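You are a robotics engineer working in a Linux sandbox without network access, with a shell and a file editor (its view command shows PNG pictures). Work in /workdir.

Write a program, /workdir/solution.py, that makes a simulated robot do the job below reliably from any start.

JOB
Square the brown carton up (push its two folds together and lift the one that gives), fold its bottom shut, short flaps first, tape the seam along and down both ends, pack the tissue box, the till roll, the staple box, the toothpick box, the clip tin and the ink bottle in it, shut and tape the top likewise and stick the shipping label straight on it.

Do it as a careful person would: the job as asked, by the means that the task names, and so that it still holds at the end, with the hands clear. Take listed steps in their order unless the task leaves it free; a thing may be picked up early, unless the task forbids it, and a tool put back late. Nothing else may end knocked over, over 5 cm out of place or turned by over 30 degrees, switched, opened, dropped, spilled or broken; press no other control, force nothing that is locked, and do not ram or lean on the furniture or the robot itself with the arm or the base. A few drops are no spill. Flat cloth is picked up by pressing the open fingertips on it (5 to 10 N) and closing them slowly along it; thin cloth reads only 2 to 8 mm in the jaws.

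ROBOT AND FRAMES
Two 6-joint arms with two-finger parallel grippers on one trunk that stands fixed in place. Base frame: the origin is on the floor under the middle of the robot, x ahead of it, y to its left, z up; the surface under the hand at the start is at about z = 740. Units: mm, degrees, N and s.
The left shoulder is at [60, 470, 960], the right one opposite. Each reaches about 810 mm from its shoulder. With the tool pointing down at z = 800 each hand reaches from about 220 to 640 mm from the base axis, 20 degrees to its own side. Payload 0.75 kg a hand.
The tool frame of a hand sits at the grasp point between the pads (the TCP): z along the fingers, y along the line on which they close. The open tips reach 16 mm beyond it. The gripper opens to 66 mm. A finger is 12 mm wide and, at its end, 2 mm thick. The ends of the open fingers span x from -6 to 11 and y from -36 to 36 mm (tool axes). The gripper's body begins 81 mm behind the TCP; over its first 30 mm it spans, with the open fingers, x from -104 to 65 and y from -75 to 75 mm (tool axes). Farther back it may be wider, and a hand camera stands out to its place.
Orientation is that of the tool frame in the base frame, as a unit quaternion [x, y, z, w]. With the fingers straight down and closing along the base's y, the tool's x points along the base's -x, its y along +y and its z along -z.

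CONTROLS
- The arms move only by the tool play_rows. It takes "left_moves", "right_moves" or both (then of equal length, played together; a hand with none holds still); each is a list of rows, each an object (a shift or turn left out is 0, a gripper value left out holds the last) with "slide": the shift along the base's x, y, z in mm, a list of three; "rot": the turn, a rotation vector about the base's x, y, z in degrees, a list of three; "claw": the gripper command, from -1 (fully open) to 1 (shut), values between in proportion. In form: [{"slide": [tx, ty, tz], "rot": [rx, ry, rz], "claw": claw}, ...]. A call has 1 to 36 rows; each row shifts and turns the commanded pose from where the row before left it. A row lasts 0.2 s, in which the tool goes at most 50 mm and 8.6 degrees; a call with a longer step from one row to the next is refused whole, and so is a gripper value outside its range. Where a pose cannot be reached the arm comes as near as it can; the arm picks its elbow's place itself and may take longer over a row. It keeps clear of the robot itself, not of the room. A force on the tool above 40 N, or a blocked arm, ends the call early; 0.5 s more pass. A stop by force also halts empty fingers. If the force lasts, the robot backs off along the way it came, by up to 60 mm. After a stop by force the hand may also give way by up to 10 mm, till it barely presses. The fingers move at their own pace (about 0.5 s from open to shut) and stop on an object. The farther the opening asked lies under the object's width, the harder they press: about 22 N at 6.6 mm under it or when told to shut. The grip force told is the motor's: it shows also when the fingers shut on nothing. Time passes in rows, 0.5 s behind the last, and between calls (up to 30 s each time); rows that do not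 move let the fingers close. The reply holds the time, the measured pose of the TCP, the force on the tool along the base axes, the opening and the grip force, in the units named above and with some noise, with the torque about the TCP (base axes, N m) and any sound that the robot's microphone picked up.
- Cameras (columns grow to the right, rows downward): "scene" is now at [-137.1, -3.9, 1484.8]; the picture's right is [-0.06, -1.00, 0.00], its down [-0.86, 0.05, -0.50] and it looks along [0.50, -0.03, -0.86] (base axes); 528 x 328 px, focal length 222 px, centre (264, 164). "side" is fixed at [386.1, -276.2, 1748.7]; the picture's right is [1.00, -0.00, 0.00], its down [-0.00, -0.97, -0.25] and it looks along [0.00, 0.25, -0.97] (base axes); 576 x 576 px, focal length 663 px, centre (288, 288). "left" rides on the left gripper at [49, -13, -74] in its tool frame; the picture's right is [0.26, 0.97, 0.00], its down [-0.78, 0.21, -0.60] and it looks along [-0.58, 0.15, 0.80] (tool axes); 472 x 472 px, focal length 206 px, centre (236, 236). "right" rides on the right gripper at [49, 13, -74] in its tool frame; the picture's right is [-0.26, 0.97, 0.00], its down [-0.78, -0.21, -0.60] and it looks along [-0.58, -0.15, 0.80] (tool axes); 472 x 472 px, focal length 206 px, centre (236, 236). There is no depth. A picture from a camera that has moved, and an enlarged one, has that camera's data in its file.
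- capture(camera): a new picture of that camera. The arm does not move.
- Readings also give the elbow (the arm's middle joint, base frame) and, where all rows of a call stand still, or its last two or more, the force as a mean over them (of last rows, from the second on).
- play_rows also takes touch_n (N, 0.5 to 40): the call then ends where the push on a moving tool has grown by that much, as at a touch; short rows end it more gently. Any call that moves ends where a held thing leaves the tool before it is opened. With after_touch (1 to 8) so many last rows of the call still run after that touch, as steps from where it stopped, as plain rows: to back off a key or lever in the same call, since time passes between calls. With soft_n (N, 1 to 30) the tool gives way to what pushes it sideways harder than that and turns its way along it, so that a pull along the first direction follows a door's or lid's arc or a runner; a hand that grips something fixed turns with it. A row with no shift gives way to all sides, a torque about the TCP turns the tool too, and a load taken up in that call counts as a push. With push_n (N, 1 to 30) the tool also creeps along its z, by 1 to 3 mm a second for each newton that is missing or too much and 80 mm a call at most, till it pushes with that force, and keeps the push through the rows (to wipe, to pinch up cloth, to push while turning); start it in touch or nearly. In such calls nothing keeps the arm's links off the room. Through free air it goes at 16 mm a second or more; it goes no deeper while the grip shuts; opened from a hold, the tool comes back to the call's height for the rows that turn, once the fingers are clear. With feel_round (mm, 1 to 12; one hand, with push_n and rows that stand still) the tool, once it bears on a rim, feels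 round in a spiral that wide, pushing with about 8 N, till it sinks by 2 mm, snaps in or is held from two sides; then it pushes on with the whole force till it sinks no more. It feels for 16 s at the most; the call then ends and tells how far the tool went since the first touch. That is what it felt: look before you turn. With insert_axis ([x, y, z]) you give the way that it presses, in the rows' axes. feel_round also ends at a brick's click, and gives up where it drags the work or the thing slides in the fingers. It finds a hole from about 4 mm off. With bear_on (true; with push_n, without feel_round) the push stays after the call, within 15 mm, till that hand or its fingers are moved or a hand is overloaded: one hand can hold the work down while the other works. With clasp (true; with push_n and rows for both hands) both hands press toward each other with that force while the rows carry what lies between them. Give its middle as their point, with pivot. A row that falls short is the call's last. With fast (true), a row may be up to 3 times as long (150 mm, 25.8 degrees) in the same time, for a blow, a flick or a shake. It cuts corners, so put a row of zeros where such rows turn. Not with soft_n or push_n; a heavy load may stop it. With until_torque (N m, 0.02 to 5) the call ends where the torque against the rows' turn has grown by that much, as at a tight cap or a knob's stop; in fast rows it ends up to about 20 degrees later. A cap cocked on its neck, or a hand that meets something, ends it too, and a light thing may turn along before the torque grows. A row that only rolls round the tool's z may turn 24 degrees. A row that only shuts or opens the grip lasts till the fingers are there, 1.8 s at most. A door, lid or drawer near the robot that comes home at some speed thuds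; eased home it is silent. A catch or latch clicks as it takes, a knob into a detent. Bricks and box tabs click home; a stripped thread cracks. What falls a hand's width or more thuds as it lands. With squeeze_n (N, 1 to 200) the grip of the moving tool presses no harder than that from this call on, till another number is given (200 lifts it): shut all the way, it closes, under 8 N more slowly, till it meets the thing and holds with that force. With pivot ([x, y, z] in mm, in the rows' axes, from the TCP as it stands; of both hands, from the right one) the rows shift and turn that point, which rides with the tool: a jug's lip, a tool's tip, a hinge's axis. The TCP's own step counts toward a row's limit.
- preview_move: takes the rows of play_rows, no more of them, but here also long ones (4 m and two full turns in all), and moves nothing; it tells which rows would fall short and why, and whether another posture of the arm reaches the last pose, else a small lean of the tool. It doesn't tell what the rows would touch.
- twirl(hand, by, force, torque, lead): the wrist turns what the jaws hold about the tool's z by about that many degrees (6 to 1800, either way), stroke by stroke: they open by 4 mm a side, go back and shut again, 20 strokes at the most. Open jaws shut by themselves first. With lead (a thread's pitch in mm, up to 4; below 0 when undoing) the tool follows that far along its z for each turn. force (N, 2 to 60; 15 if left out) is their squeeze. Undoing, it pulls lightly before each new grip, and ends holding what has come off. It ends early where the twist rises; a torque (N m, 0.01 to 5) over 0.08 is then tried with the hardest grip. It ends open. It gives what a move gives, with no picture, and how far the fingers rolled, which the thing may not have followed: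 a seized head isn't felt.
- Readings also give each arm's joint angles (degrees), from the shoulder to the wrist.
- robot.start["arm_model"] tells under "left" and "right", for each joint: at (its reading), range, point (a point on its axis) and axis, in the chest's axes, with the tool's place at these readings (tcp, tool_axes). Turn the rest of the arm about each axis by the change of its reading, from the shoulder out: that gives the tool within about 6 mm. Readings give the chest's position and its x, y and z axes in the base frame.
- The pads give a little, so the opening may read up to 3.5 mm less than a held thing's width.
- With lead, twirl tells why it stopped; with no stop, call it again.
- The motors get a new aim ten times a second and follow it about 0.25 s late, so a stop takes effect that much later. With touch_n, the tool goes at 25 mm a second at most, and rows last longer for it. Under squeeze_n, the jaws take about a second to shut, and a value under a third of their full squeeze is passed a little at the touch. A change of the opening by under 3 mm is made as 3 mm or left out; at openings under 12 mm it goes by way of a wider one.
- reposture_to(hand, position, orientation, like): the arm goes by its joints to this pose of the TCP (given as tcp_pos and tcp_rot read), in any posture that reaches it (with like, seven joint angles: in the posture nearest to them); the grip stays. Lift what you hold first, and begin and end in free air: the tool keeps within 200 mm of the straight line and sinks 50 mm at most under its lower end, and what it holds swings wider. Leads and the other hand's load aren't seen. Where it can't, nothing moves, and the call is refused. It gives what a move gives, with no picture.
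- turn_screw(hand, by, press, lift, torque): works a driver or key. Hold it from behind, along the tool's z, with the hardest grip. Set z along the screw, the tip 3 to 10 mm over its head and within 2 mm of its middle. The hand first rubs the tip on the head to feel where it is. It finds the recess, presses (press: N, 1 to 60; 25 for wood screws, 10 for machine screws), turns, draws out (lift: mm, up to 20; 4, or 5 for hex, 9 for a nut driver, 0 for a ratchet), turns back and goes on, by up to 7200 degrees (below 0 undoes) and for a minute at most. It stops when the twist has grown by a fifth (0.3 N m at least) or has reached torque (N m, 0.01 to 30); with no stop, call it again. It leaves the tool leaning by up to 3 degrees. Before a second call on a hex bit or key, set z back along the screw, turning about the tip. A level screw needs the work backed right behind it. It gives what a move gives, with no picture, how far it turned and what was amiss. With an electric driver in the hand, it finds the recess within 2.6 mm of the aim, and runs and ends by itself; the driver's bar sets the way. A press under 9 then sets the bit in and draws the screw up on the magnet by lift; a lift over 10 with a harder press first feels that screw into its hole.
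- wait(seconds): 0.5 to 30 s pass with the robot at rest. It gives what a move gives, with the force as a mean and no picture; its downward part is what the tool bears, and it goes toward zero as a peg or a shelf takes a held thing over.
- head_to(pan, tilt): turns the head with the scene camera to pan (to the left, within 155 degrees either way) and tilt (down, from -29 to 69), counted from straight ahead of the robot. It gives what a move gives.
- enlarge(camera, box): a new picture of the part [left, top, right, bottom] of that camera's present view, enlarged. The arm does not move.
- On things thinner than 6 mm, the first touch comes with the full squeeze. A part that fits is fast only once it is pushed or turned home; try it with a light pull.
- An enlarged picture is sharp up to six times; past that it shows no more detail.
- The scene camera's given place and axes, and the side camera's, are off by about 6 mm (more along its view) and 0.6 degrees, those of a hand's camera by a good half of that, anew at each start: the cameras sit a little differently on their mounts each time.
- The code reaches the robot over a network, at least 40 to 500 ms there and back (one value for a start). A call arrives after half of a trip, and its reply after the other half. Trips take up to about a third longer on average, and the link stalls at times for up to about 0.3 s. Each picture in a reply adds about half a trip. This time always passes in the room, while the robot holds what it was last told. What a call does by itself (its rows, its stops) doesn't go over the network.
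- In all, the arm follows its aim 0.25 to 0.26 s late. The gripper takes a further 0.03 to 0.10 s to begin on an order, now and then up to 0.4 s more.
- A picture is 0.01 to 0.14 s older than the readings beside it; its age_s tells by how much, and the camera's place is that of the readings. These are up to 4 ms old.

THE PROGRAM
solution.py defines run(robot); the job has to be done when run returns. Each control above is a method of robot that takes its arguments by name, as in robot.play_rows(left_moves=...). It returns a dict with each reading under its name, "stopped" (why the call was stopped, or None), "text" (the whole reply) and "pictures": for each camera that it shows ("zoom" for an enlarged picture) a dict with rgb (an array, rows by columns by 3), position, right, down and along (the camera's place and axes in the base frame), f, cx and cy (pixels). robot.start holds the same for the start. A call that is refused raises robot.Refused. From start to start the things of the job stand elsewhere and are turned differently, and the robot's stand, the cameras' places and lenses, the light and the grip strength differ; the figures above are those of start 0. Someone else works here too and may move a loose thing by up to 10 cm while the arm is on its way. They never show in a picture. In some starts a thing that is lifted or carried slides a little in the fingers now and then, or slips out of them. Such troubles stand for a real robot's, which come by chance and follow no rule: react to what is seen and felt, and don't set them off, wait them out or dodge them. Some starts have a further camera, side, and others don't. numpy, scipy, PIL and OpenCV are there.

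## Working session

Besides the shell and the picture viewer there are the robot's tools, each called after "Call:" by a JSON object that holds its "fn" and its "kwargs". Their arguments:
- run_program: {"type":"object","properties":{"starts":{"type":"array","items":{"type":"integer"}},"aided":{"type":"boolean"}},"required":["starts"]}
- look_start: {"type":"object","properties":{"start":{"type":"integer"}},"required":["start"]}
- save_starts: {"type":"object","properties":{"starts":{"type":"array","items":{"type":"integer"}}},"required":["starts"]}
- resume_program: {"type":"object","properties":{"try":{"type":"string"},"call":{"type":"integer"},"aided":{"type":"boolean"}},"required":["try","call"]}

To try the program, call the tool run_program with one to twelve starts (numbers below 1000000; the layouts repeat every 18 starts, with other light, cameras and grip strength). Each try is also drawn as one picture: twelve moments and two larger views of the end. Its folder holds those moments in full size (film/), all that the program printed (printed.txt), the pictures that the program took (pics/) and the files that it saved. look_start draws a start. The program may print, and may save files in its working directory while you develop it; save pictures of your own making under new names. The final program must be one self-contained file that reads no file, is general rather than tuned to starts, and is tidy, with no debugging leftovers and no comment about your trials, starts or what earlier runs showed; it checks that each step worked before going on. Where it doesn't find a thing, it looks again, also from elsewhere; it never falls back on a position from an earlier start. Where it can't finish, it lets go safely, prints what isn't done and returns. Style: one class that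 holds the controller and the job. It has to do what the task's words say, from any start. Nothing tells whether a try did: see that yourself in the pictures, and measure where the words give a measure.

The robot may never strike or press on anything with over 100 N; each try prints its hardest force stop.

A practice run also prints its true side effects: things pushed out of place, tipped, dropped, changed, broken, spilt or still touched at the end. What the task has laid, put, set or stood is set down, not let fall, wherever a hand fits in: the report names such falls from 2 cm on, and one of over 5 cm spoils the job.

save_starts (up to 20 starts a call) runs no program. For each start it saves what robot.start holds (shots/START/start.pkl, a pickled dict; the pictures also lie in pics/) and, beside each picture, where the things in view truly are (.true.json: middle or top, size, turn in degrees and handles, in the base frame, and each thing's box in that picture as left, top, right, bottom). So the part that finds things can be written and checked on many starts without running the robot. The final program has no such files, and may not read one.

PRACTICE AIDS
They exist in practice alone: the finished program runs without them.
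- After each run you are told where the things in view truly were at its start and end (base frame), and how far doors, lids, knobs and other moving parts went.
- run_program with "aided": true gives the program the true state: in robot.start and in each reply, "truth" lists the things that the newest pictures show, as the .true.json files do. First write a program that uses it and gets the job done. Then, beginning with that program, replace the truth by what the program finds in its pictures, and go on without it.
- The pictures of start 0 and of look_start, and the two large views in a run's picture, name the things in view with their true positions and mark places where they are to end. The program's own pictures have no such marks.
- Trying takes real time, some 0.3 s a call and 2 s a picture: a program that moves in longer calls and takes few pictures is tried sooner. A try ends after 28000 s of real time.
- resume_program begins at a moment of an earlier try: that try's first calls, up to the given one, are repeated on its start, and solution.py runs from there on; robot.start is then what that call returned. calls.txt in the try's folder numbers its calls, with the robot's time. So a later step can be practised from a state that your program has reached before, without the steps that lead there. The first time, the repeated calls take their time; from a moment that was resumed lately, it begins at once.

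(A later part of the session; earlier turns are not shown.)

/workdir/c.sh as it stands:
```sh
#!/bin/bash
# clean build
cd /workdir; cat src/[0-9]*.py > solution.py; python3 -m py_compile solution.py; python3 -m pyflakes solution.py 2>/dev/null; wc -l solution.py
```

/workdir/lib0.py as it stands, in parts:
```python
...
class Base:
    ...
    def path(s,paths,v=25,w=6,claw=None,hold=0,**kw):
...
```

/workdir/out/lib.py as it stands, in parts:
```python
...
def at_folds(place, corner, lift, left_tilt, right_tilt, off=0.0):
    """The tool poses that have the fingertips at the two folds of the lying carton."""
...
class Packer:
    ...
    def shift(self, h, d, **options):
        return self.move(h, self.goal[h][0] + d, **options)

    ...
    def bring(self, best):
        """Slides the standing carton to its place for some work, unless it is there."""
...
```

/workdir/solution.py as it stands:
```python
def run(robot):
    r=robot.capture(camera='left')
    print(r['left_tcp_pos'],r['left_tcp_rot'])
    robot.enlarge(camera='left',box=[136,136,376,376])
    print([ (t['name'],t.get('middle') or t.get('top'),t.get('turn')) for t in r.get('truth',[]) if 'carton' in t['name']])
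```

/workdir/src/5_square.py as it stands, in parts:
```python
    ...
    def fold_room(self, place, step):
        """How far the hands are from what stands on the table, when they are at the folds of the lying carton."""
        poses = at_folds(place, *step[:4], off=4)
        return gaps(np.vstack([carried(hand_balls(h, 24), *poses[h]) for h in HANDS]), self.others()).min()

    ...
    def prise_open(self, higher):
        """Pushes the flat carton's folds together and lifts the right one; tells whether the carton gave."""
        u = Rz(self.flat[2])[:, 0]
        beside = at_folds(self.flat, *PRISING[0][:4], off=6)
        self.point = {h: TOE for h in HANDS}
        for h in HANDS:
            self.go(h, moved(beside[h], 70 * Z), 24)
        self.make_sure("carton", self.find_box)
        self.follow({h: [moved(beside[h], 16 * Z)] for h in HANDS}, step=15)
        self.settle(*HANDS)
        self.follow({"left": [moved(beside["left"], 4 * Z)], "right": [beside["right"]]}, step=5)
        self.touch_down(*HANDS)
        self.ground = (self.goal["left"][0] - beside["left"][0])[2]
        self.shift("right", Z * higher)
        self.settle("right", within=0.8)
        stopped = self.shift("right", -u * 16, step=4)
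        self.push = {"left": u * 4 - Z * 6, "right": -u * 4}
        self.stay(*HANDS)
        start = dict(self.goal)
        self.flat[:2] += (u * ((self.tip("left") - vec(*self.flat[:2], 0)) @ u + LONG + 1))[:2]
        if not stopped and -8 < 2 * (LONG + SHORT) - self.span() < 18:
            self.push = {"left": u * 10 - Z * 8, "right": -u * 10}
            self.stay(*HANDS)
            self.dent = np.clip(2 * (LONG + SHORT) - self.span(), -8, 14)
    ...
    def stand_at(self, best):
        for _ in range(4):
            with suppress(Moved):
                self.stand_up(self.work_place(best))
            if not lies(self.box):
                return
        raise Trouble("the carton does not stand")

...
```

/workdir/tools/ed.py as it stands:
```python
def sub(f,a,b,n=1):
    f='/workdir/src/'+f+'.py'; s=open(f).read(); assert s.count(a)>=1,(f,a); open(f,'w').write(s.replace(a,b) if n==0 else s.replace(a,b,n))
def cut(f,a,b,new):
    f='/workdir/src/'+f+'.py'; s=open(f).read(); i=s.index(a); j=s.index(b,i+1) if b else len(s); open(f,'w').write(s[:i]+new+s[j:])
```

View /workdir/out/m.png

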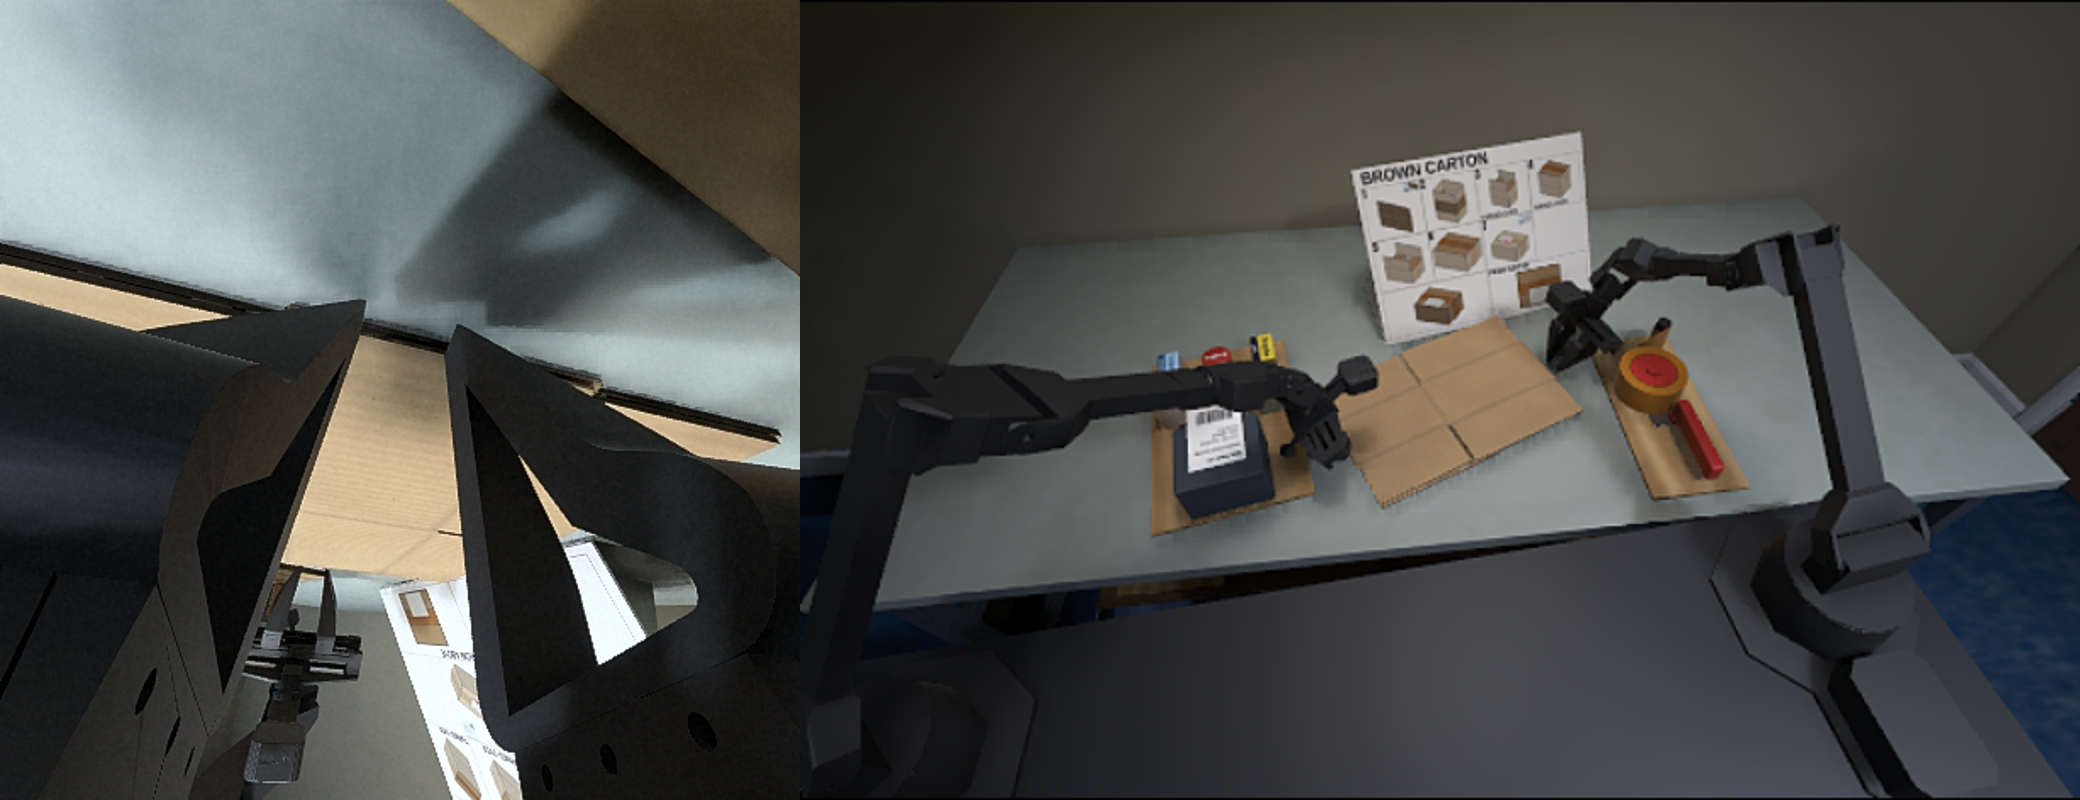

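```bash
cd /workdir && python3 - <<'E'
import sys; sys.path.insert(0,'tools')
from ed import sub
sub('src/5_square.py','''        u = Rz(self.flat[2])[:, 0]
        beside = at_folds(self.flat, *PRISING[0][:4], off=6)
''','''        u, off = Rz(self.flat[2])[:, 0], np.clip(self.fold_room(self.flat, PRISING[0]), 6, 10)
        beside = at_folds(self.flat, *PRISING[0][:4], off)
''')
sub('src/5_square.py','''self.shift("right", -u * 16, step=4)''','''self.shift("right", -u * (2 * off + 4), step=4)''')
sub('src/7_tape.py','''        for _ in range(4):
            self.bring(TAPING_PLACE)''','''        for _ in range(6):
            self.bring(TAPING_PLACE)''')
E
./c.sh; awk 'length>120' solution.py | wc -l; grep -n "2 \* off + 4" solution.py; cp solution.py old/clean_v3.py
```

```text
2283 solution.py
0Traceback (most recent call last):
  File "<stdin>", line 3, in <module>
  File "/workdir/tools/ed.py", line 2, in sub
    f='/workdir/src/'+f+'.py'; s=open(f).read(); assert s.count(a)>=1,(f,a); open(f,'w').write(s.replace(a,b) if n==0 else s.replace(a,b,n))
                                 ~~~~^^^
FileNotFoundError: [Errno 2] No such file or directory: '/workdir/src/src/5_square.py.py'
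```

```bash
cd /workdir && python3 - <<'E'
import sys; sys.path.insert(0,'tools')
from ed import sub
sub('5_square','''        u = Rz(self.flat[2])[:, 0]
        beside = at_folds(self.flat, *PRISING[0][:4], off=6)
''','''        u, off = Rz(self.flat[2])[:, 0], np.clip(self.fold_room(self.flat, PRISING[0]), 6, 10)
        beside = at_folds(self.flat, *PRISING[0][:4], off)
''')
sub('5_square','''self.shift("right", -u * 16, step=4)''','''self.shift("right", -u * (2 * off + 4), step=4)''')
sub('7_tape','''        for _ in range(4):
            self.bring(TAPING_PLACE)''','''        for _ in range(6):
            self.bring(TAPING_PLACE)''')
E
./c.sh; awk 'length>120' solution.py | wc -l; grep -n "2 \* off + 4" solution.py; cp solution.py old/clean_v3.py
```

```text
2283 solution.py
0
1382:        stopped = self.shift("right", -u * (2 * off + 4), step=4)
```

Call:
{"fn": "run_program", "kwargs": {"starts": [500,501,502,503,504,505,506,507,508,509]}}

```text
start 500: the program ran to its end; ended at 1599 s after 862 calls; force stops 0; side effects: none; picture: runs/156_start500/film.png
truly, at the start (base frame, mm): tissue box middle [400.0, 284.0, 768.0], turned 33.0 degrees; brown carton inside top [406.0, -76.0, 823.0], turned -97.0 degrees; till roll middle [484.0, 153.0, 776.0], turned -57.0 degrees; staple box middle [319.0, 232.0, 761.0], turned 33.0 degrees; toothpick box middle [402.0, 101.0, 763.0], turned 33.0 degrees; clip tin middle [361.0, 166.0, 762.0], turned -57.0 degrees; ink bottle middle [442.0, 218.0, 779.0], turned -57.0 degrees; shipping label middle [539.0, 280.0, 823.0], turned -57.0 degrees; brown carton left bottom flap middle [367.0, -46.0, 748.0], turned to 0.0 degrees (shut 90.0, open 0.0); brown carton front bottom flap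 middle [360.0, -70.0, 742.0], turned to 0.0 degrees (shut 90.0, open 0.0); brown carton left wall middle [454.0, -57.0, 748.0], turned to 2.0 degrees (shut 90.0, open 0.0); brown carton back bottom flap middle [339.0, -229.0, 751.0], turned to 0.0 degrees (shut 90.0, open 0.0); brown carton back wall middle [430.0, -241.0, 751.0], turned to 178.0 degrees (shut 90.0, open 0.0); brown carton left top flap middle [540.0, -69.0, 748.0], turned to 0.0 degrees (shut 90.0, open 0.0); brown carton front top flap middle [541.0, -94.0, 742.0], turned to 0.0 degrees (shut 90.0, open 0.0); brown carton back top flap middle [520.0, -253.0, 751.0], turned to 0.0 degrees (shut 90.0, open 0.0)
truly, at the end (base frame, mm): brown carton middle [447.0, -206.0, 792.0], turned -91.0 degrees; tissue box middle [392.0, -263.0, 767.0], turned 136.0 degrees; brown carton inside top [366.0, -205.0, 748.0], turned -91.0 degrees; till roll middle [405.0, -144.0, 776.0], turned 122.0 degrees; staple box middle [342.0, -160.0, 760.0], turned 131.0 degrees; toothpick box middle [343.0, -157.0, 788.0], turned 131.0 degrees; clip tin middle [391.0, -258.0, 801.0], turned 36.0 degrees; ink bottle middle [318.0, -211.0, 775.0], turned -114.0 degrees; shipping label middle [325.0, -195.0, 845.0], turned 179.0 degrees; red tape gun middle [416.0, -464.0, 777.0], turned -18.0 degrees; tape gun board middle [428.0, -472.0, 744.0], turned -108.0 degrees; brown carton right top flap middle [364.0, -274.0, 839.0], turned to 90.0 degrees (shut 90.0, open 0.0); brown carton right wall middle [365.0, -315.0, 792.0], turned to 87.9 degrees (shut 90.0, open 0.0); brown carton back top flap middle [325.0, -210.0, 843.0], turned to 90.3 degrees (shut 90.0, open 0.0); brown carton front top flap middle [407.0, -205.0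, 843.0], turned to 90.2 degrees (shut 90.0, open 0.0); brown carton back wall middle [284.0, -210.0, 792.0], turned to 92.1 degrees (shut 90.0, open 0.0)
truly, parts that move: brown carton left bottom flap turns from 90 (shut) to 0 (open) degrees: 0 at the start, -0.2 to 98.6 on the way, 89.7 at the end; brown carton front bottom flap turns from 90 (shut) to 0 (open) degrees: 0 at the start, -1 to 90.3 on the way, 90 at the end; brown carton left wall turns from 90 (shut) to 0 (open) degrees: 2 at the start, 2 to 135 on the way, 87.9 at the end; brown carton back bottom flap turns from 90 (shut) to 0 (open) degrees: 0 at the start, -6.7 to 90.3 on the way, 90 at the end; brown carton back wall turns from 90 (shut) to 0 (open) degrees: 178 at the start, 45 to 178 on the way, 92.1 at the end; brown carton left top flap turns from 90 (shut) to 0 (open) degrees: 0 at the start, -2.4 to 99.7 on the way, 90 at the end; brown carton front top flap turns from 90 (shut) to 0 (open) degrees: 0 at the start, -5.5 to 90.3 on the way, 90.2 at the end; brown carton back top flap turns from 90 (shut) to 0 (open) degrees: 0 at the start, -0.2 to 90.3 on the way, 90.3 at the end
The carton is packed, taped and labelled.

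start 501: the program ran to its end; ended at 1380 s after 896 calls; force stops 0; side effects: none; picture: runs/156_start501/film.png
truly, at the start (base frame, mm): brown carton middle [454.0, -94.0, 742.0], turned -97.0 degrees; tissue box middle [477.0, 318.0, 768.0], turned -26.0 degrees; brown carton inside top [410.0, -88.0, 823.0], turned -97.0 degrees; till roll middle [408.0, 178.0, 776.0], turned -116.0 degrees; staple box middle [390.0, 361.0, 761.0], turned -26.0 degrees; toothpick box middle [321.0, 222.0, 763.0], turned -26.0 degrees; clip tin middle [355.0, 291.0, 762.0], turned -116.0 degrees; ink bottle middle [442.0, 248.0, 779.0], turned -116.0 degrees; shipping label middle [545.0, 197.0, 823.0], turned -116.0 degrees; goods board middle [474.0, 233.0, 744.0], turned -116.0 degrees; brown carton left bottom flap middle [370.0, -58.0, 748.0], turned to 0.0 degrees (shut 90.0, open 0.0); brown carton front bottom flap middle [363.0, -82.0, 742.0], turned to 0.0 degrees (shut 90.0, open 0.0); label feeder middle [568.0, 186.0, 785.0], turned -116.0 degrees; brown carton left wall middle [457.0, -69.0, 748.0], turned to 2.0 degrees (shut 90.0, open 0.0); brown carton back bottom flap middle [344.0, -241.0, 751.0], turned to 0.0 degrees (shut 90.0, open 0.0); brown carton back wall middle [434.0, -252.0, 751.0], turned to 178.0 degrees (shut 90.0, open 0.0)
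truly, at the end (base frame, mm): brown carton middle [450.0, -202.0, 792.0], turned -88.0 degrees; tissue box middle [398.0, -259.0, 767.0], turned 139.0 degrees; brown carton inside top [368.0, -205.0, 748.0], turned -88.0 degrees; till roll middle [409.0, -146.0, 776.0], turned 107.0 degrees; staple box middle [340.0, -159.0, 760.0], turned -46.0 degrees; toothpick box middle [342.0, -158.0, 788.0], turned -46.0 degrees; clip tin middle [393.0, -257.0, 801.0], turned 0.0 degrees; ink bottle middle [321.0, -214.0, 775.0], turned -128.0 degrees; shipping label middle [329.0, -180.0, 845.0], turned -178.0 degrees; red tape gun middle [438.0, -438.0, 777.0], turned -1.0 degrees; brown carton right top flap middle [369.0, -274.0, 839.0], turned to 90.0 degrees (shut 90.0, open 0.0); brown carton right wall middle [371.0, -314.0, 792.0], turned to 87.9 degrees (shut 90.0, open 0.0); tape gun board middle [453.0, -444.0, 744.0], turned -92.0 degrees; brown carton back top flap middle [327.0, -211.0, 843.0], turned to 90.3 degrees (shut 90.0, open 0.0); brown carton front top flap middle [409.0, -203.0, 843.0], turned to 90.2 degrees (shut 90.0, open 0.0); brown carton back wall middle [287.0, -212.0, 792.0], turned to 92.1 degrees (shut 90.0, open 0.0)
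truly, parts that move: brown carton left bottom flap turns from 90 (shut) to 0 (open) degrees: 0 at the start, 0 to 96.1 on the way, 89.7 at the end; brown carton front bottom flap turns from 90 (shut) to 0 (open) degrees: 0 at the start, -1.5 to 90.3 on the way, 90 at the end; brown carton left wall turns from 90 (shut) to 0 (open) degrees: 2 at the start, 2 to 135 on the way, 87.9 at the end; brown carton back bottom flap turns from 90 (shut) to 0 (open) degrees: 0 at the start, -6.5 to 90.3 on the way, 90 at the end; brown carton back wall turns from 90 (shut) to 0 (open) degrees: 178 at the start, 45 to 178 on the way, 92.1 at the end; brown carton right bottom flap turns from 90 (shut) to 0 (open) degrees: -0 at the start, -0 to 105.1 on the way, 89.8 at the end; brown carton left top flap turns from 90 (shut) to 0 (open) degrees: 0 at the start, -1.6 to 98 on the way, 90 at the end; brown carton front top flap turns from 90 (shut) to 0 (open) degrees: 0 at the start, -6.1 to 90.3 on the way, 90.2 at the end
The carton is packed, taped and labelled.

start 502: the program ran to its end; ended at 1460 s after 926 calls; force stops 0; side effects: none; picture: runs/156_start502/film.png
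truly, at the start (base frame, mm): tissue box middle [549.0, 166.0, 768.0], turned -105.0 degrees; brown carton inside top [495.0, -169.0, 823.0], turned -109.0 degrees; till roll middle [398.0, 206.0, 776.0], turned 165.0 degrees; staple box middle [574.0, 259.0, 761.0], turned -105.0 degrees; toothpick box middle [423.0, 300.0, 763.0], turned -105.0 degrees; clip tin middle [499.0, 279.0, 762.0], turned 165.0 degrees; ink bottle middle [473.0, 186.0, 779.0], turned 165.0 degrees; shipping label middle [443.0, 75.0, 823.0], turned 165.0 degrees; label feeder middle [437.0, 50.0, 785.0], turned 165.0 degrees; goods board middle [464.0, 152.0, 744.0], turned 165.0 degrees; brown carton left bottom flap middle [463.0, -131.0, 748.0], turned to 0.0 degrees (shut 90.0, open 0.0); brown carton front bottom flap middle [451.0, -154.0, 742.0], turned to 0.0 degrees (shut 90.0, open 0.0); brown carton back bottom flap middle [400.0, -306.0, 751.0], turned to 0.0 degrees (shut 90.0, open 0.0); brown carton left wall middle [545.0, -159.0, 748.0], turned to 2.0 degrees (shut 90.0, open 0.0); brown carton back wall middle [487.0, -335.0, 751.0], turned to 178.0 degrees (shut 90.0, open 0.0); brown carton left top flap middle [628.0, -187.0, 748.0], turned to 0.0 degrees (shut 90.0, open 0.0)
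truly, at the end (base frame, mm): brown carton middle [491.0, -200.0, 792.0], turned -86.0 degrees; tissue box middle [442.0, -256.0, 767.0], turned -38.0 degrees; brown carton inside top [409.0, -207.0, 748.0], turned -86.0 degrees; till roll middle [444.0, -144.0, 776.0], turned 73.0 degrees; staple box middle [383.0, -163.0, 760.0], turned 138.0 degrees; toothpick box middle [380.0, -162.0, 788.0], turned 138.0 degrees; clip tin middle [439.0, -256.0, 801.0], turned 148.0 degrees; ink bottle middle [360.0, -218.0, 775.0], turned -103.0 degrees; shipping label middle [367.0, -185.0, 845.0], turned -176.0 degrees; red tape gun middle [513.0, -565.0, 777.0], turned 12.0 degrees; brown carton right top flap middle [414.0, -273.0, 839.0], turned to 90.0 degrees (shut 90.0, open 0.0); brown carton right wall middle [417.0, -314.0, 792.0], turned to 89.6 degrees (shut 90.0, open 0.0); tape gun board middle [530.0, -568.0, 744.0], turned -79.0 degrees; brown carton back top flap middle [368.0, -211.0, 843.0], turned to 90.3 degrees (shut 90.0, open 0.0); brown carton back wall middle [328.0, -214.0, 792.0], turned to 90.4 degrees (shut 90.0, open 0.0); brown carton front top flap middle [450.0, -203.0, 843.0], turned to 90.2 degrees (shut 90.0, open 0.0)
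truly, parts that move: brown carton left bottom flap turns from 90 (shut) to 0 (open) degrees: 0 at the start, 0 to 98.7 on the way, 89.7 at the end; brown carton front bottom flap turns from 90 (shut) to 0 (open) degrees: 0 at the start, -3.4 to 90.3 on the way, 90 at the end; brown carton back bottom flap turns from 90 (shut) to 0 (open) degrees: 0 at the start, -7.5 to 90.3 on the way, 90 at the end; brown carton left wall turns from 90 (shut) to 0 (open) degrees: 2 at the start, 2 to 135 on the way, 89.6 at the end; brown carton back wall turns from 90 (shut) to 0 (open) degrees: 178 at the start, 45 to 178 on the way, 90.4 at the end; brown carton left top flap turns from 90 (shut) to 0 (open) degrees: 0 at the start, -2.5 to 98.7 on the way, 90 at the end; brown carton back top flap turns from 90 (shut) to 0 (open) degrees: 0 at the start, 0 to 90.3 on the way, 90.3 at the end; brown carton right bottom flap turns from 90 (shut) to 0 (open) degrees: -0 at the start, -0.3 to 105.8 on the way, 89.8 at the end
The carton is packed, taped and labelled.

start 503: the program ran to its end; ended at 1288 s after 838 calls; force stops 0; side effects: none; picture: runs/156_start503/film.png
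truly, at the start (base frame, mm): tissue box middle [423.0, 228.0, 768.0], turned 3.0 degrees; brown carton inside top [448.0, -116.0, 823.0], turned -88.0 degrees; till roll middle [431.0, 73.0, 776.0], turned -87.0 degrees; staple box middle [326.0, 224.0, 761.0], turned 3.0 degrees; toothpick box middle [334.0, 68.0, 763.0], turned 3.0 degrees; clip tin middle [330.0, 146.0, 762.0], turned -87.0 degrees; ink bottle middle [427.0, 151.0, 779.0], turned -87.0 degrees; shipping label middle [541.0, 156.0, 823.0], turned -87.0 degrees; brown carton left bottom flap middle [404.0, -92.0, 748.0], turned to 0.0 degrees (shut 90.0, open 0.0); brown carton front bottom flap middle [401.0, -118.0, 742.0], turned to 0.0 degrees (shut 90.0, open 0.0); brown carton back bottom flap middle [406.0, -277.0, 751.0], turned to 0.0 degrees (shut 90.0, open 0.0); brown carton left wall middle [491.0, -89.0, 748.0], turned to 2.0 degrees (shut 90.0, open 0.0); brown carton back wall middle [498.0, -274.0, 751.0], turned to 178.0 degrees (shut 90.0, open 0.0); goods board middle [462.0, 152.0, 744.0], turned -87.0 degrees; brown carton left top flap middle [579.0, -86.0, 748.0], turned to 0.0 degrees (shut 90.0, open 0.0); brown carton front top flap middle [583.0, -111.0, 742.0], turned to 0.0 degrees (shut 90.0, open 0.0)
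truly, at the end (base frame, mm): brown carton middle [458.0, -205.0, 792.0], turned -89.0 degrees; tissue box middle [405.0, -262.0, 767.0], turned -41.0 degrees; brown carton inside top [377.0, -206.0, 748.0], turned -89.0 degrees; till roll middle [415.0, -145.0, 776.0], turned -104.0 degrees; staple box middle [350.0, -161.0, 760.0], turned 134.0 degrees; toothpick box middle [348.0, -161.0, 788.0], turned 134.0 degrees; clip tin middle [408.0, -264.0, 801.0], turned 170.0 degrees; ink bottle middle [330.0, -212.0, 775.0], turned -18.0 degrees; shipping label middle [336.0, -195.0, 845.0], turned -179.0 degrees; brown carton right top flap middle [377.0, -275.0, 839.0], turned to 90.0 degrees (shut 90.0, open 0.0); red tape gun middle [497.0, -484.0, 777.0], turned -6.0 degrees; brown carton right wall middle [379.0, -316.0, 792.0], turned to 88.0 degrees (shut 90.0, open 0.0); tape gun board middle [511.0, -492.0, 744.0], turned -97.0 degrees; brown carton back top flap middle [336.0, -213.0, 843.0], turned to 90.3 degrees (shut 90.0, open 0.0); brown carton front top flap middle [418.0, -206.0, 843.0], turned to 90.2 degrees (shut 90.0, open 0.0); brown carton back wall middle [295.0, -213.0, 792.0], turned to 92.0 degrees (shut 90.0, open 0.0)
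truly, parts that move: brown carton left bottom flap turns from 90 (shut) to 0 (open) degrees: 0 at the start, -0.6 to 99.9 on the way, 89.7 at the end; brown carton front bottom flap turns from 90 (shut) to 0 (open) degrees: 0 at the start, -1.9 to 90.3 on the way, 90 at the end; brown carton back bottom flap turns from 90 (shut) to 0 (open) degrees: 0 at the start, -6.4 to 90.3 on the way, 90 at the end; brown carton left wall turns from 90 (shut) to 0 (open) degrees: 2 at the start, 2 to 135 on the way, 88 at the end; brown carton back wall turns from 90 (shut) to 0 (open) degrees: 178 at the start, 45 to 178 on the way, 92 at the end; brown carton left top flap turns from 90 (shut) to 0 (open) degrees: 0 at the start, -3.6 to 100.7 on the way, 90 at the end; brown carton front top flap turns from 90 (shut) to 0 (open) degrees: 0 at the start, -6.8 to 90.3 on the way, 90.2 at the end; brown carton right bottom flap turns from 90 (shut) to 0 (open) degrees: -0 at the start, -0 to 102.8 on the way, 89.8 at the end
The carton is packed, taped and labelled.

start 504: the program ran to its end; ended at 1554 s after 817 calls; force stops 0; side effects: none; picture: runs/156_start504/film.png
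truly, at the start (base frame, mm): brown carton middle [420.0, -77.0, 742.0], turned -102.0 degrees; tissue box middle [375.0, 215.0, 768.0], turned 78.0 degrees; brown carton inside top [376.0, -68.0, 823.0], turned -102.0 degrees; till roll middle [528.0, 184.0, 776.0], turned -12.0 degrees; staple box middle [355.0, 120.0, 761.0], turned 78.0 degrees; toothpick box middle [508.0, 88.0, 763.0], turned 78.0 degrees; clip tin middle [432.0, 104.0, 762.0], turned -12.0 degrees; ink bottle middle [451.0, 199.0, 779.0], turned -12.0 degrees; shipping label middle [474.0, 312.0, 823.0], turned -12.0 degrees; brown carton left bottom flap middle [340.0, -34.0, 748.0], turned to 0.0 degrees (shut 90.0, open 0.0); brown carton front bottom flap middle [331.0, -58.0, 742.0], turned to 0.0 degrees (shut 90.0, open 0.0); brown carton back bottom flap middle [297.0, -214.0, 751.0], turned to 0.0 degrees (shut 90.0, open 0.0); brown carton left wall middle [425.0, -52.0, 748.0], turned to 2.0 degrees (shut 90.0, open 0.0); label feeder middle [479.0, 337.0, 785.0], turned -12.0 degrees; brown carton back wall middle [386.0, -233.0, 751.0], turned to 178.0 degrees (shut 90.0, open 0.0); goods board middle [458.0, 233.0, 744.0], turned -12.0 degrees
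truly, at the end (base frame, mm): brown carton middle [457.0, -207.0, 792.0], turned -88.0 degrees; tissue box middle [404.0, -262.0, 767.0], turned -42.0 degrees; brown carton inside top [375.0, -210.0, 748.0], turned -88.0 degrees; till roll middle [413.0, -147.0, 776.0], turned 156.0 degrees; staple box middle [351.0, -160.0, 760.0], turned 134.0 degrees; toothpick box middle [349.0, -163.0, 788.0], turned 135.0 degrees; clip tin middle [407.0, -264.0, 801.0], turned -114.0 degrees; ink bottle middle [330.0, -218.0, 775.0], turned -63.0 degrees; shipping label middle [329.0, -191.0, 845.0], turned -180.0 degrees; red tape gun middle [371.0, -468.0, 777.0], turned 4.0 degrees; tape gun board middle [383.0, -467.0, 744.0], turned -85.0 degrees; brown carton right top flap middle [377.0, -277.0, 839.0], turned to 90.0 degrees (shut 90.0, open 0.0); brown carton right wall middle [379.0, -317.0, 792.0], turned to 89.6 degrees (shut 90.0, open 0.0); label feeder middle [479.0, 337.0, 785.0], turned -12.0 degrees; brown carton back top flap middle [334.0, -212.0, 843.0], turned to 90.3 degrees (shut 90.0, open 0.0); brown carton front top flap middle [416.0, -208.0, 843.0], turned to 90.1 degrees (shut 90.0, open 0.0)
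truly, parts that move: brown carton left bottom flap turns from 90 (shut) to 0 (open) degrees: 0 at the start, -0.7 to 99.9 on the way, 89.7 at the end; brown carton front bottom flap turns from 90 (shut) to 0 (open) degrees: 0 at the start, -2.2 to 90.3 on the way, 90 at the end; brown carton back bottom flap turns from 90 (shut) to 0 (open) degrees: 0 at the start, -6.4 to 90.3 on the way, 90 at the end; brown carton left wall turns from 90 (shut) to 0 (open) degrees: 2 at the start, 2 to 135 on the way, 89.6 at the end; brown carton back wall turns from 90 (shut) to 0 (open) degrees: 178 at the start, 45 to 178 on the way, 90.4 at the end; brown carton back top flap turns from 90 (shut) to 0 (open) degrees: 0 at the start, 0 to 90.3 on the way, 90.3 at the end; brown carton right bottom flap turns from 90 (shut) to 0 (open) degrees: -0 at the start, -0 to 103.9 on the way, 89.8 at the end; brown carton left top flap turns from 90 (shut) to 0 (open) degrees: 0 at the start, -3 to 99.4 on the way, 90 at the end
The carton is packed, taped and labelled.

start 505: the program ran to its end; ended at 1716 s after 941 calls; force stops 4, the hardest at 40 N; side effects: none; picture: runs/156_start505/film.png
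truly, at the start (base frame, mm): tissue box middle [415.0, 258.0, 768.0], turned 2.0 degrees; brown carton inside top [443.0, -63.0, 823.0], turned -111.0 degrees; till roll middle [421.0, 102.0, 776.0], turned -88.0 degrees; staple box middle [319.0, 254.0, 761.0], turned 2.0 degrees; toothpick box middle [325.0, 98.0, 763.0], turned 2.0 degrees; clip tin middle [322.0, 176.0, 762.0], turned -88.0 degrees; ink bottle middle [418.0, 180.0, 779.0], turned -88.0 degrees; shipping label middle [533.0, 184.0, 823.0], turned -88.0 degrees; brown carton back bottom flap middle [341.0, -195.0, 751.0], turned to 0.0 degrees (shut 90.0, open 0.0); brown carton back wall middle [426.0, -228.0, 751.0], turned to 178.0 degrees (shut 90.0, open 0.0); brown carton front bottom flap middle [400.0, -46.0, 742.0], turned to 0.0 degrees (shut 90.0, open 0.0); brown carton left bottom flap middle [413.0, -24.0, 748.0], turned to 0.0 degrees (shut 90.0, open 0.0); goods board middle [453.0, 181.0, 744.0], turned -88.0 degrees; brown carton left wall middle [494.0, -56.0, 748.0], turned to 2.0 degrees (shut 90.0, open 0.0); label feeder middle [559.0, 185.0, 785.0], turned -88.0 degrees; brown carton back top flap middle [511.0, -262.0, 751.0], turned to 0.0 degrees (shut 90.0, open 0.0)
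truly, at the end (base frame, mm): brown carton middle [419.0, -241.0, 792.0], turned -117.0 degrees; tissue box middle [342.0, -261.0, 767.0], turned -71.0 degrees; till roll middle [412.0, -172.0, 776.0], turned -136.0 degrees; staple box middle [345.0, -147.0, 760.0], turned -72.0 degrees; toothpick box middle [344.0, -148.0, 788.0], turned 108.0 degrees; clip tin middle [341.0, -245.0, 801.0], turned -21.0 degrees; ink bottle middle [297.0, -183.0, 775.0], turned -149.0 degrees; shipping label middle [533.0, 184.0, 823.0], turned -88.0 degrees; brown carton right top flap middle [296.0, -300.0, 880.0], turned to 1.4 degrees (shut 90.0, open 0.0); red tape gun middle [499.0, -478.0, 777.0], turned 3.0 degrees; brown carton right wall middle [295.0, -301.0, 792.0], turned to 87.6 degrees (shut 90.0, open 0.0); brown carton front top flap middle [413.0, -238.0, 883.0], turned to 9.5 degrees (shut 90.0, open 0.0); tape gun board middle [514.0, -484.0, 744.0], turned -88.0 degrees; brown carton back top flap middle [274.0, -173.0, 884.0], turned to 5.4 degrees (shut 90.0, open 0.0); brown carton right bottom flap middle [313.0, -264.0, 745.0], turned to 89.7 degrees (shut 90.0, open 0.0)
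truly, parts that move: brown carton back bottom flap turns from 90 (shut) to 0 (open) degrees: 0 at the start, -8.6 to 90.3 on the way, 90.2 at the end; brown carton back wall turns from 90 (shut) to 0 (open) degrees: 178 at the start, 45 to 178 on the way, 92.4 at the end; brown carton front bottom flap turns from 90 (shut) to 0 (open) degrees: 0 at the start, -1.8 to 90.3 on the way, 90 at the end; brown carton left bottom flap turns from 90 (shut) to 0 (open) degrees: 0 at the start, -1 to 96.5 on the way, 89.7 at the end; brown carton left wall turns from 90 (shut) to 0 (open) degrees: 2 at the start, 2 to 135 on the way, 87.6 at the end; brown carton back top flap turns from 90 (shut) to 0 (open) degrees: 0 at the start, 0 to 13.5 on the way, 5.4 at the end; brown carton right bottom flap turns from 90 (shut) to 0 (open) degrees: -0 at the start, -0 to 106.7 on the way, 89.7 at the end; brown carton front top flap turns from 90 (shut) to 0 (open) degrees: 0 at the start, -8.8 to 22.1 on the way, 9.5 at the end
Stopped: the flaps do not stay folded. Not done: fold the top shut, tape the top, stick the label on.

start 506: the program ran to its end; ended at 1556 s after 826 calls; force stops 0; side effects: none; picture: runs/156_start506/film.png
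truly, at the start (base frame, mm): tissue box middle [403.0, 194.0, 768.0], turned 1.0 degrees; brown carton inside top [397.0, -146.0, 823.0], turned -102.0 degrees; till roll middle [406.0, 38.0, 776.0], turned -89.0 degrees; staple box middle [306.0, 192.0, 761.0], turned 1.0 degrees; toothpick box middle [309.0, 36.0, 763.0], turned 1.0 degrees; clip tin middle [308.0, 114.0, 762.0], turned -89.0 degrees; ink bottle middle [405.0, 116.0, 779.0], turned -89.0 degrees; shipping label middle [520.0, 118.0, 823.0], turned -89.0 degrees; brown carton back wall middle [406.0, -312.0, 751.0], turned to 178.0 degrees (shut 90.0, open 0.0); brown carton back bottom flap middle [317.0, -292.0, 751.0], turned to 0.0 degrees (shut 90.0, open 0.0); brown carton front bottom flap middle [351.0, -136.0, 742.0], turned to 0.0 degrees (shut 90.0, open 0.0); brown carton left bottom flap middle [361.0, -112.0, 748.0], turned to 0.0 degrees (shut 90.0, open 0.0); brown carton left wall middle [446.0, -131.0, 748.0], turned to 2.0 degrees (shut 90.0, open 0.0); brown carton back top flap middle [496.0, -331.0, 751.0], turned to 0.0 degrees (shut 90.0, open 0.0); brown carton left top flap middle [531.0, -150.0, 748.0], turned to 0.0 degrees (shut 90.0, open 0.0); brown carton front top flap middle [530.0, -175.0, 742.0], turned to 0.0 degrees (shut 90.0, open 0.0)
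truly, at the end (base frame, mm): brown carton middle [457.0, -202.0, 792.0], turned -86.0 degrees; brown carton inside top [375.0, -208.0, 748.0], turned -86.0 degrees; till roll middle [413.0, -141.0, 776.0], turned -121.0 degrees; staple box middle [345.0, -161.0, 760.0], turned -43.0 degrees; toothpick box middle [345.0, -160.0, 788.0], turned 137.0 degrees; clip tin middle [407.0, -257.0, 801.0], turned 172.0 degrees; ink bottle middle [329.0, -221.0, 775.0], turned 21.0 degrees; shipping label middle [334.0, -184.0, 845.0], turned -176.0 degrees; red tape gun middle [415.0, -550.0, 777.0], turned 2.0 degrees; tape gun board middle [426.0, -551.0, 744.0], turned -88.0 degrees; brown carton right top flap middle [380.0, -274.0, 839.0], turned to 90.0 degrees (shut 90.0, open 0.0); brown carton right wall middle [383.0, -315.0, 792.0], turned to 89.5 degrees (shut 90.0, open 0.0); brown carton back top flap middle [334.0, -212.0, 843.0], turned to 90.3 degrees (shut 90.0, open 0.0); brown carton front top flap middle [416.0, -205.0, 843.0], turned to 90.2 degrees (shut 90.0, open 0.0); brown carton back wall middle [293.0, -215.0, 792.0], turned to 90.5 degrees (shut 90.0, open 0.0)
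truly, parts that move: brown carton back wall turns from 90 (shut) to 0 (open) degrees: 178 at the start, 45 to 178 on the way, 90.5 at the end; brown carton back bottom flap turns from 90 (shut) to 0 (open) degrees: 0 at the start, -7.4 to 90.3 on the way, 90 at the end; brown carton front bottom flap turns from 90 (shut) to 0 (open) degrees: 0 at the start, -1.6 to 90.3 on the way, 90 at the end; brown carton left bottom flap turns from 90 (shut) to 0 (open) degrees: 0 at the start, -0.3 to 94.7 on the way, 89.7 at the end; brown carton left wall turns from 90 (shut) to 0 (open) degrees: 2 at the start, 2 to 135 on the way, 89.5 at the end; brown carton back top flap turns from 90 (shut) to 0 (open) degrees: 0 at the start, 0 to 90.3 on the way, 90.3 at the end; brown carton left top flap turns from 90 (shut) to 0 (open) degrees: 0 at the start, -3.4 to 93.3 on the way, 90 at the end; brown carton front top flap turns from 90 (shut) to 0 (open) degrees: 0 at the start, -7.3 to 90.3 on the way, 90.2 at the end
The carton is packed, taped and labelled.

start 507: the program ran to its end; ended at 1556 s after 905 calls; force stops 0; side effects: none; picture: runs/156_start507/film.png
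truly, at the start (base frame, mm): brown carton middle [462.0, -32.0, 742.0], turned -90.0 degrees; tissue box middle [451.0, 301.0, 768.0], turned -5.0 degrees; brown carton inside top [417.0, -31.0, 823.0], turned -90.0 degrees; till roll middle [438.0, 145.0, 776.0], turned -95.0 degrees; staple box middle [354.0, 308.0, 761.0], turned -5.0 degrees; toothpick box middle [341.0, 153.0, 763.0], turned -5.0 degrees; clip tin middle [348.0, 231.0, 762.0], turned -95.0 degrees; ink bottle middle [444.0, 223.0, 779.0], turned -95.0 degrees; shipping label middle [559.0, 213.0, 823.0], turned -95.0 degrees; brown carton left bottom flap middle [374.0, -6.0, 748.0], turned to 0.0 degrees (shut 90.0, open 0.0); brown carton front bottom flap middle [370.0, -31.0, 742.0], turned to 0.0 degrees (shut 90.0, open 0.0); goods board middle [479.0, 220.0, 744.0], turned -95.0 degrees; brown carton back bottom flap middle [370.0, -191.0, 751.0], turned to 0.0 degrees (shut 90.0, open 0.0); brown carton left wall middle [462.0, -6.0, 748.0], turned to 2.0 degrees (shut 90.0, open 0.0); label feeder middle [585.0, 211.0, 785.0], turned -95.0 degrees; brown carton back wall middle [462.0, -191.0, 751.0], turned to 178.0 degrees (shut 90.0, open 0.0)
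truly, at the end (base frame, mm): brown carton middle [439.0, -147.0, 792.0], turned -88.0 degrees; tissue box middle [389.0, -206.0, 767.0], turned -40.0 degrees; brown carton inside top [357.0, -150.0, 748.0], turned -88.0 degrees; till roll middle [394.0, -91.0, 776.0], turned 110.0 degrees; staple box middle [329.0, -104.0, 760.0], turned 136.0 degrees; toothpick box middle [328.0, -106.0, 788.0], turned 136.0 degrees; clip tin middle [384.0, -205.0, 801.0], turned 65.0 degrees; ink bottle middle [309.0, -161.0, 775.0], turned -106.0 degrees; shipping label middle [318.0, -141.0, 845.0], turned -179.0 degrees; red tape gun middle [483.0, -373.0, 777.0], turned -2.0 degrees; brown carton right wall middle [361.0, -260.0, 792.0], turned to 88.0 degrees (shut 90.0, open 0.0); brown carton right top flap middle [358.0, -219.0, 839.0], turned to 90.0 degrees (shut 90.0, open 0.0); tape gun board middle [500.0, -378.0, 744.0], turned -92.0 degrees; brown carton back top flap middle [316.0, -158.0, 843.0], turned to 90.3 degrees (shut 90.0, open 0.0); brown carton front top flap middle [398.0, -149.0, 843.0], turned to 90.2 degrees (shut 90.0, open 0.0)
truly, parts that move: brown carton left bottom flap turns from 90 (shut) to 0 (open) degrees: 0 at the start, -0.5 to 95.8 on the way, 89.7 at the end; brown carton front bottom flap turns from 90 (shut) to 0 (open) degrees: 0 at the start, -1.7 to 90.3 on the way, 90 at the end; brown carton back bottom flap turns from 90 (shut) to 0 (open) degrees: 0 at the start, -7.4 to 90.3 on the way, 90 at the end; brown carton left wall turns from 90 (shut) to 0 (open) degrees: 2 at the start, 2 to 134 on the way, 88 at the end; brown carton back wall turns from 90 (shut) to 0 (open) degrees: 178 at the start, 46 to 178 on the way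, 92 at the end; brown carton left top flap turns from 90 (shut) to 0 (open) degrees: 0 at the start, -0.2 to 90.1 on the way, 90 at the end; brown carton front top flap turns from 90 (shut) to 0 (open) degrees: 0 at the start, -6.9 to 90.3 on the way, 90.2 at the end; brown carton right bottom flap turns from 90 (shut) to 0 (open) degrees: -0 at the start, -0 to 101.2 on the way, 89.8 at the end
The carton is packed, taped and labelled.

start 508: the program ran to its end; ended at 1380 s after 848 calls; force stops 0; side effects: none; picture: runs/156_start508/film.png
truly, at the start (base frame, mm): brown carton middle [517.0, -65.0, 742.0], turned -77.0 degrees; tissue box middle [396.0, 194.0, 768.0], turned 96.0 degrees; brown carton inside top [474.0, -75.0, 823.0], turned -77.0 degrees; till roll middle [551.0, 209.0, 776.0], turned 6.0 degrees; staple box middle [406.0, 97.0, 761.0], turned 96.0 degrees; toothpick box middle [561.0, 113.0, 763.0], turned 96.0 degrees; clip tin middle [483.0, 105.0, 762.0], turned 6.0 degrees; ink bottle middle [474.0, 201.0, 779.0], turned 6.0 degrees; shipping label middle [462.0, 316.0, 823.0], turned 6.0 degrees; label feeder middle [459.0, 341.0, 785.0], turned 6.0 degrees; goods board middle [470.0, 236.0, 744.0], turned 6.0 degrees; brown carton left bottom flap middle [426.0, -60.0, 748.0], turned to 0.0 degrees (shut 90.0, open 0.0); brown carton front bottom flap middle [428.0, -85.0, 742.0], turned to 0.0 degrees (shut 90.0, open 0.0); brown carton back bottom flap middle [463.0, -241.0, 751.0], turned to 0.0 degrees (shut 90.0, open 0.0); brown carton left wall middle [512.0, -41.0, 748.0], turned to 2.0 degrees (shut 90.0, open 0.0); brown carton back wall middle [552.0, -221.0, 751.0], turned to 178.0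 degrees (shut 90.0, open 0.0)
truly, at the end (base frame, mm): brown carton middle [516.0, -197.0, 792.0], turned -84.0 degrees; tissue box middle [469.0, -257.0, 767.0], turned -38.0 degrees; brown carton inside top [435.0, -205.0, 748.0], turned -84.0 degrees; till roll middle [466.0, -142.0, 776.0], turned -86.0 degrees; staple box middle [402.0, -160.0, 760.0], turned 139.0 degrees; toothpick box middle [402.0, -161.0, 788.0], turned -42.0 degrees; clip tin middle [467.0, -256.0, 801.0], turned -51.0 degrees; ink bottle middle [386.0, -218.0, 775.0], turned -21.0 degrees; shipping label middle [393.0, -177.0, 845.0], turned -175.0 degrees; brown carton right top flap middle [441.0, -272.0, 839.0], turned to 90.0 degrees (shut 90.0, open 0.0); label feeder middle [459.0, 341.0, 785.0], turned 6.0 degrees; brown carton right wall middle [445.0, -312.0, 792.0], turned to 89.6 degrees (shut 90.0, open 0.0); brown carton back top flap middle [394.0, -210.0, 843.0], turned to 90.3 degrees (shut 90.0, open 0.0); red tape gun middle [573.0, -453.0, 777.0], turned 3.0 degrees; tape gun board middle [586.0, -453.0, 744.0], turned -86.0 degrees; brown carton back wall middle [353.0, -214.0, 792.0], turned to 90.4 degrees (shut 90.0, open 0.0)
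truly, parts that move: brown carton left bottom flap turns from 90 (shut) to 0 (open) degrees: 0 at the start, 0 to 99.3 on the way, 89.7 at the end; brown carton front bottom flap turns from 90 (shut) to 0 (open) degrees: 0 at the start, -1.5 to 90.3 on the way, 90 at the end; brown carton back bottom flap turns from 90 (shut) to 0 (open) degrees: 0 at the start, -8 to 90.3 on the way, 90 at the end; brown carton left wall turns from 90 (shut) to 0 (open) degrees: 2 at the start, 2 to 135 on the way, 89.6 at the end; brown carton back wall turns from 90 (shut) to 0 (open) degrees: 178 at the start, 45 to 178 on the way, 90.4 at the end; brown carton right bottom flap turns from 90 (shut) to 0 (open) degrees: -0 at the start, -0 to 101.1 on the way, 89.8 at the end; brown carton left top flap turns from 90 (shut) to 0 (open) degrees: 0 at the start, -2.8 to 99 on the way, 90 at the end; brown carton front top flap turns from 90 (shut) to 0 (open) degrees: 0 at the start, -6.8 to 90.3 on the way, 90.1 at the end
The carton is packed, taped and labelled.

start 509: the program ran to its end; ended at 1466 s after 907 calls; force stops 0; side effects: none; picture: runs/156_start509/film.png
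truly, at the start (base frame, mm): brown carton middle [489.0, -181.0, 742.0], turned -91.0 degrees; tissue box middle [482.0, 43.0, 768.0], turned -178.0 degrees; brown carton inside top [445.0, -181.0, 823.0], turned -91.0 degrees; till roll middle [477.0, 199.0, 776.0], turned 92.0 degrees; staple box middle [579.0, 46.0, 761.0], turned -178.0 degrees; toothpick box middle [574.0, 202.0, 763.0], turned -178.0 degrees; clip tin middle [576.0, 124.0, 762.0], turned 92.0 degrees; ink bottle middle [479.0, 121.0, 779.0], turned 92.0 degrees; shipping label middle [365.0, 117.0, 823.0], turned 92.0 degrees; brown carton left bottom flap middle [402.0, -155.0, 748.0], turned to 0.0 degrees (shut 90.0, open 0.0); brown carton front bottom flap middle [398.0, -180.0, 742.0], turned to 0.0 degrees (shut 90.0, open 0.0); label feeder middle [339.0, 116.0, 785.0], turned 92.0 degrees; brown carton left wall middle [490.0, -156.0, 748.0], turned to 2.0 degrees (shut 90.0, open 0.0); brown carton back bottom flap middle [396.0, -340.0, 751.0], turned to 0.0 degrees (shut 90.0, open 0.0)
truly, at the end (base frame, mm): brown carton middle [440.0, -208.0, 792.0], turned -90.0 degrees; tissue box middle [385.0, -263.0, 767.0], turned -42.0 degrees; till roll middle [398.0, -150.0, 776.0], turned 35.0 degrees; staple box middle [331.0, -163.0, 760.0], turned 133.0 degrees; toothpick box middle [331.0, -160.0, 788.0], turned 133.0 degrees; clip tin middle [386.0, -264.0, 801.0], turned -50.0 degrees; ink bottle middle [312.0, -217.0, 775.0], turned -100.0 degrees; shipping label middle [317.0, -178.0, 845.0], turned 180.0 degrees; red tape gun middle [405.0, -595.0, 777.0], turned 4.0 degrees; tape gun board middle [423.0, -598.0, 744.0], turned -86.0 degrees; brown carton right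 top flap middle [357.0, -277.0, 839.0], turned to 90.0 degrees (shut 90.0, open 0.0); brown carton right wall middle [359.0, -318.0, 792.0], turned to 87.9 degrees (shut 90.0, open 0.0); brown carton back top flap middle [317.0, -214.0, 843.0], turned to 90.3 degrees (shut 90.0, open 0.0); brown carton front top flap middle [399.0, -208.0, 843.0], turned to 90.2 degrees (shut 90.0, open 0.0); brown carton back wall middle [276.0, -214.0, 792.0], turned to 92.1 degrees (shut 90.0, open 0.0)
truly, parts that move: brown carton left bottom flap turns from 90 (shut) to 0 (open) degrees: 0 at the start, 0 to 98.7 on the way, 89.7 at the end; brown carton front bottom flap turns from 90 (shut) to 0 (open) degrees: 0 at the start, -1.8 to 90.3 on the way, 90 at the end; brown carton left wall turns from 90 (shut) to 0 (open) degrees: 2 at the start, 2 to 135 on the way, 87.9 at the end; brown carton back bottom flap turns from 90 (shut) to 0 (open) degrees: 0 at the start, -7.4 to 90.3 on the way, 90 at the end; brown carton back wall turns from 90 (shut) to 0 (open) degrees: 178 at the start, 45 to 178 on the way, 92.1 at the end; brown carton back top flap turns from 90 (shut) to 0 (open) degrees: 0 at the start, 0 to 90.3 on the way, 90.3 at the end; brown carton right bottom flap turns from 90 (shut) to 0 (open) degrees: -0 at the start, -0 to 105.3 on the way, 89.8 at the end; brown carton left top flap turns from 90 (shut) to 0 (open) degrees: 0 at the start, -1.7 to 99.4 on the way, 90 at the end
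The carton is packed, taped and labelled.
```

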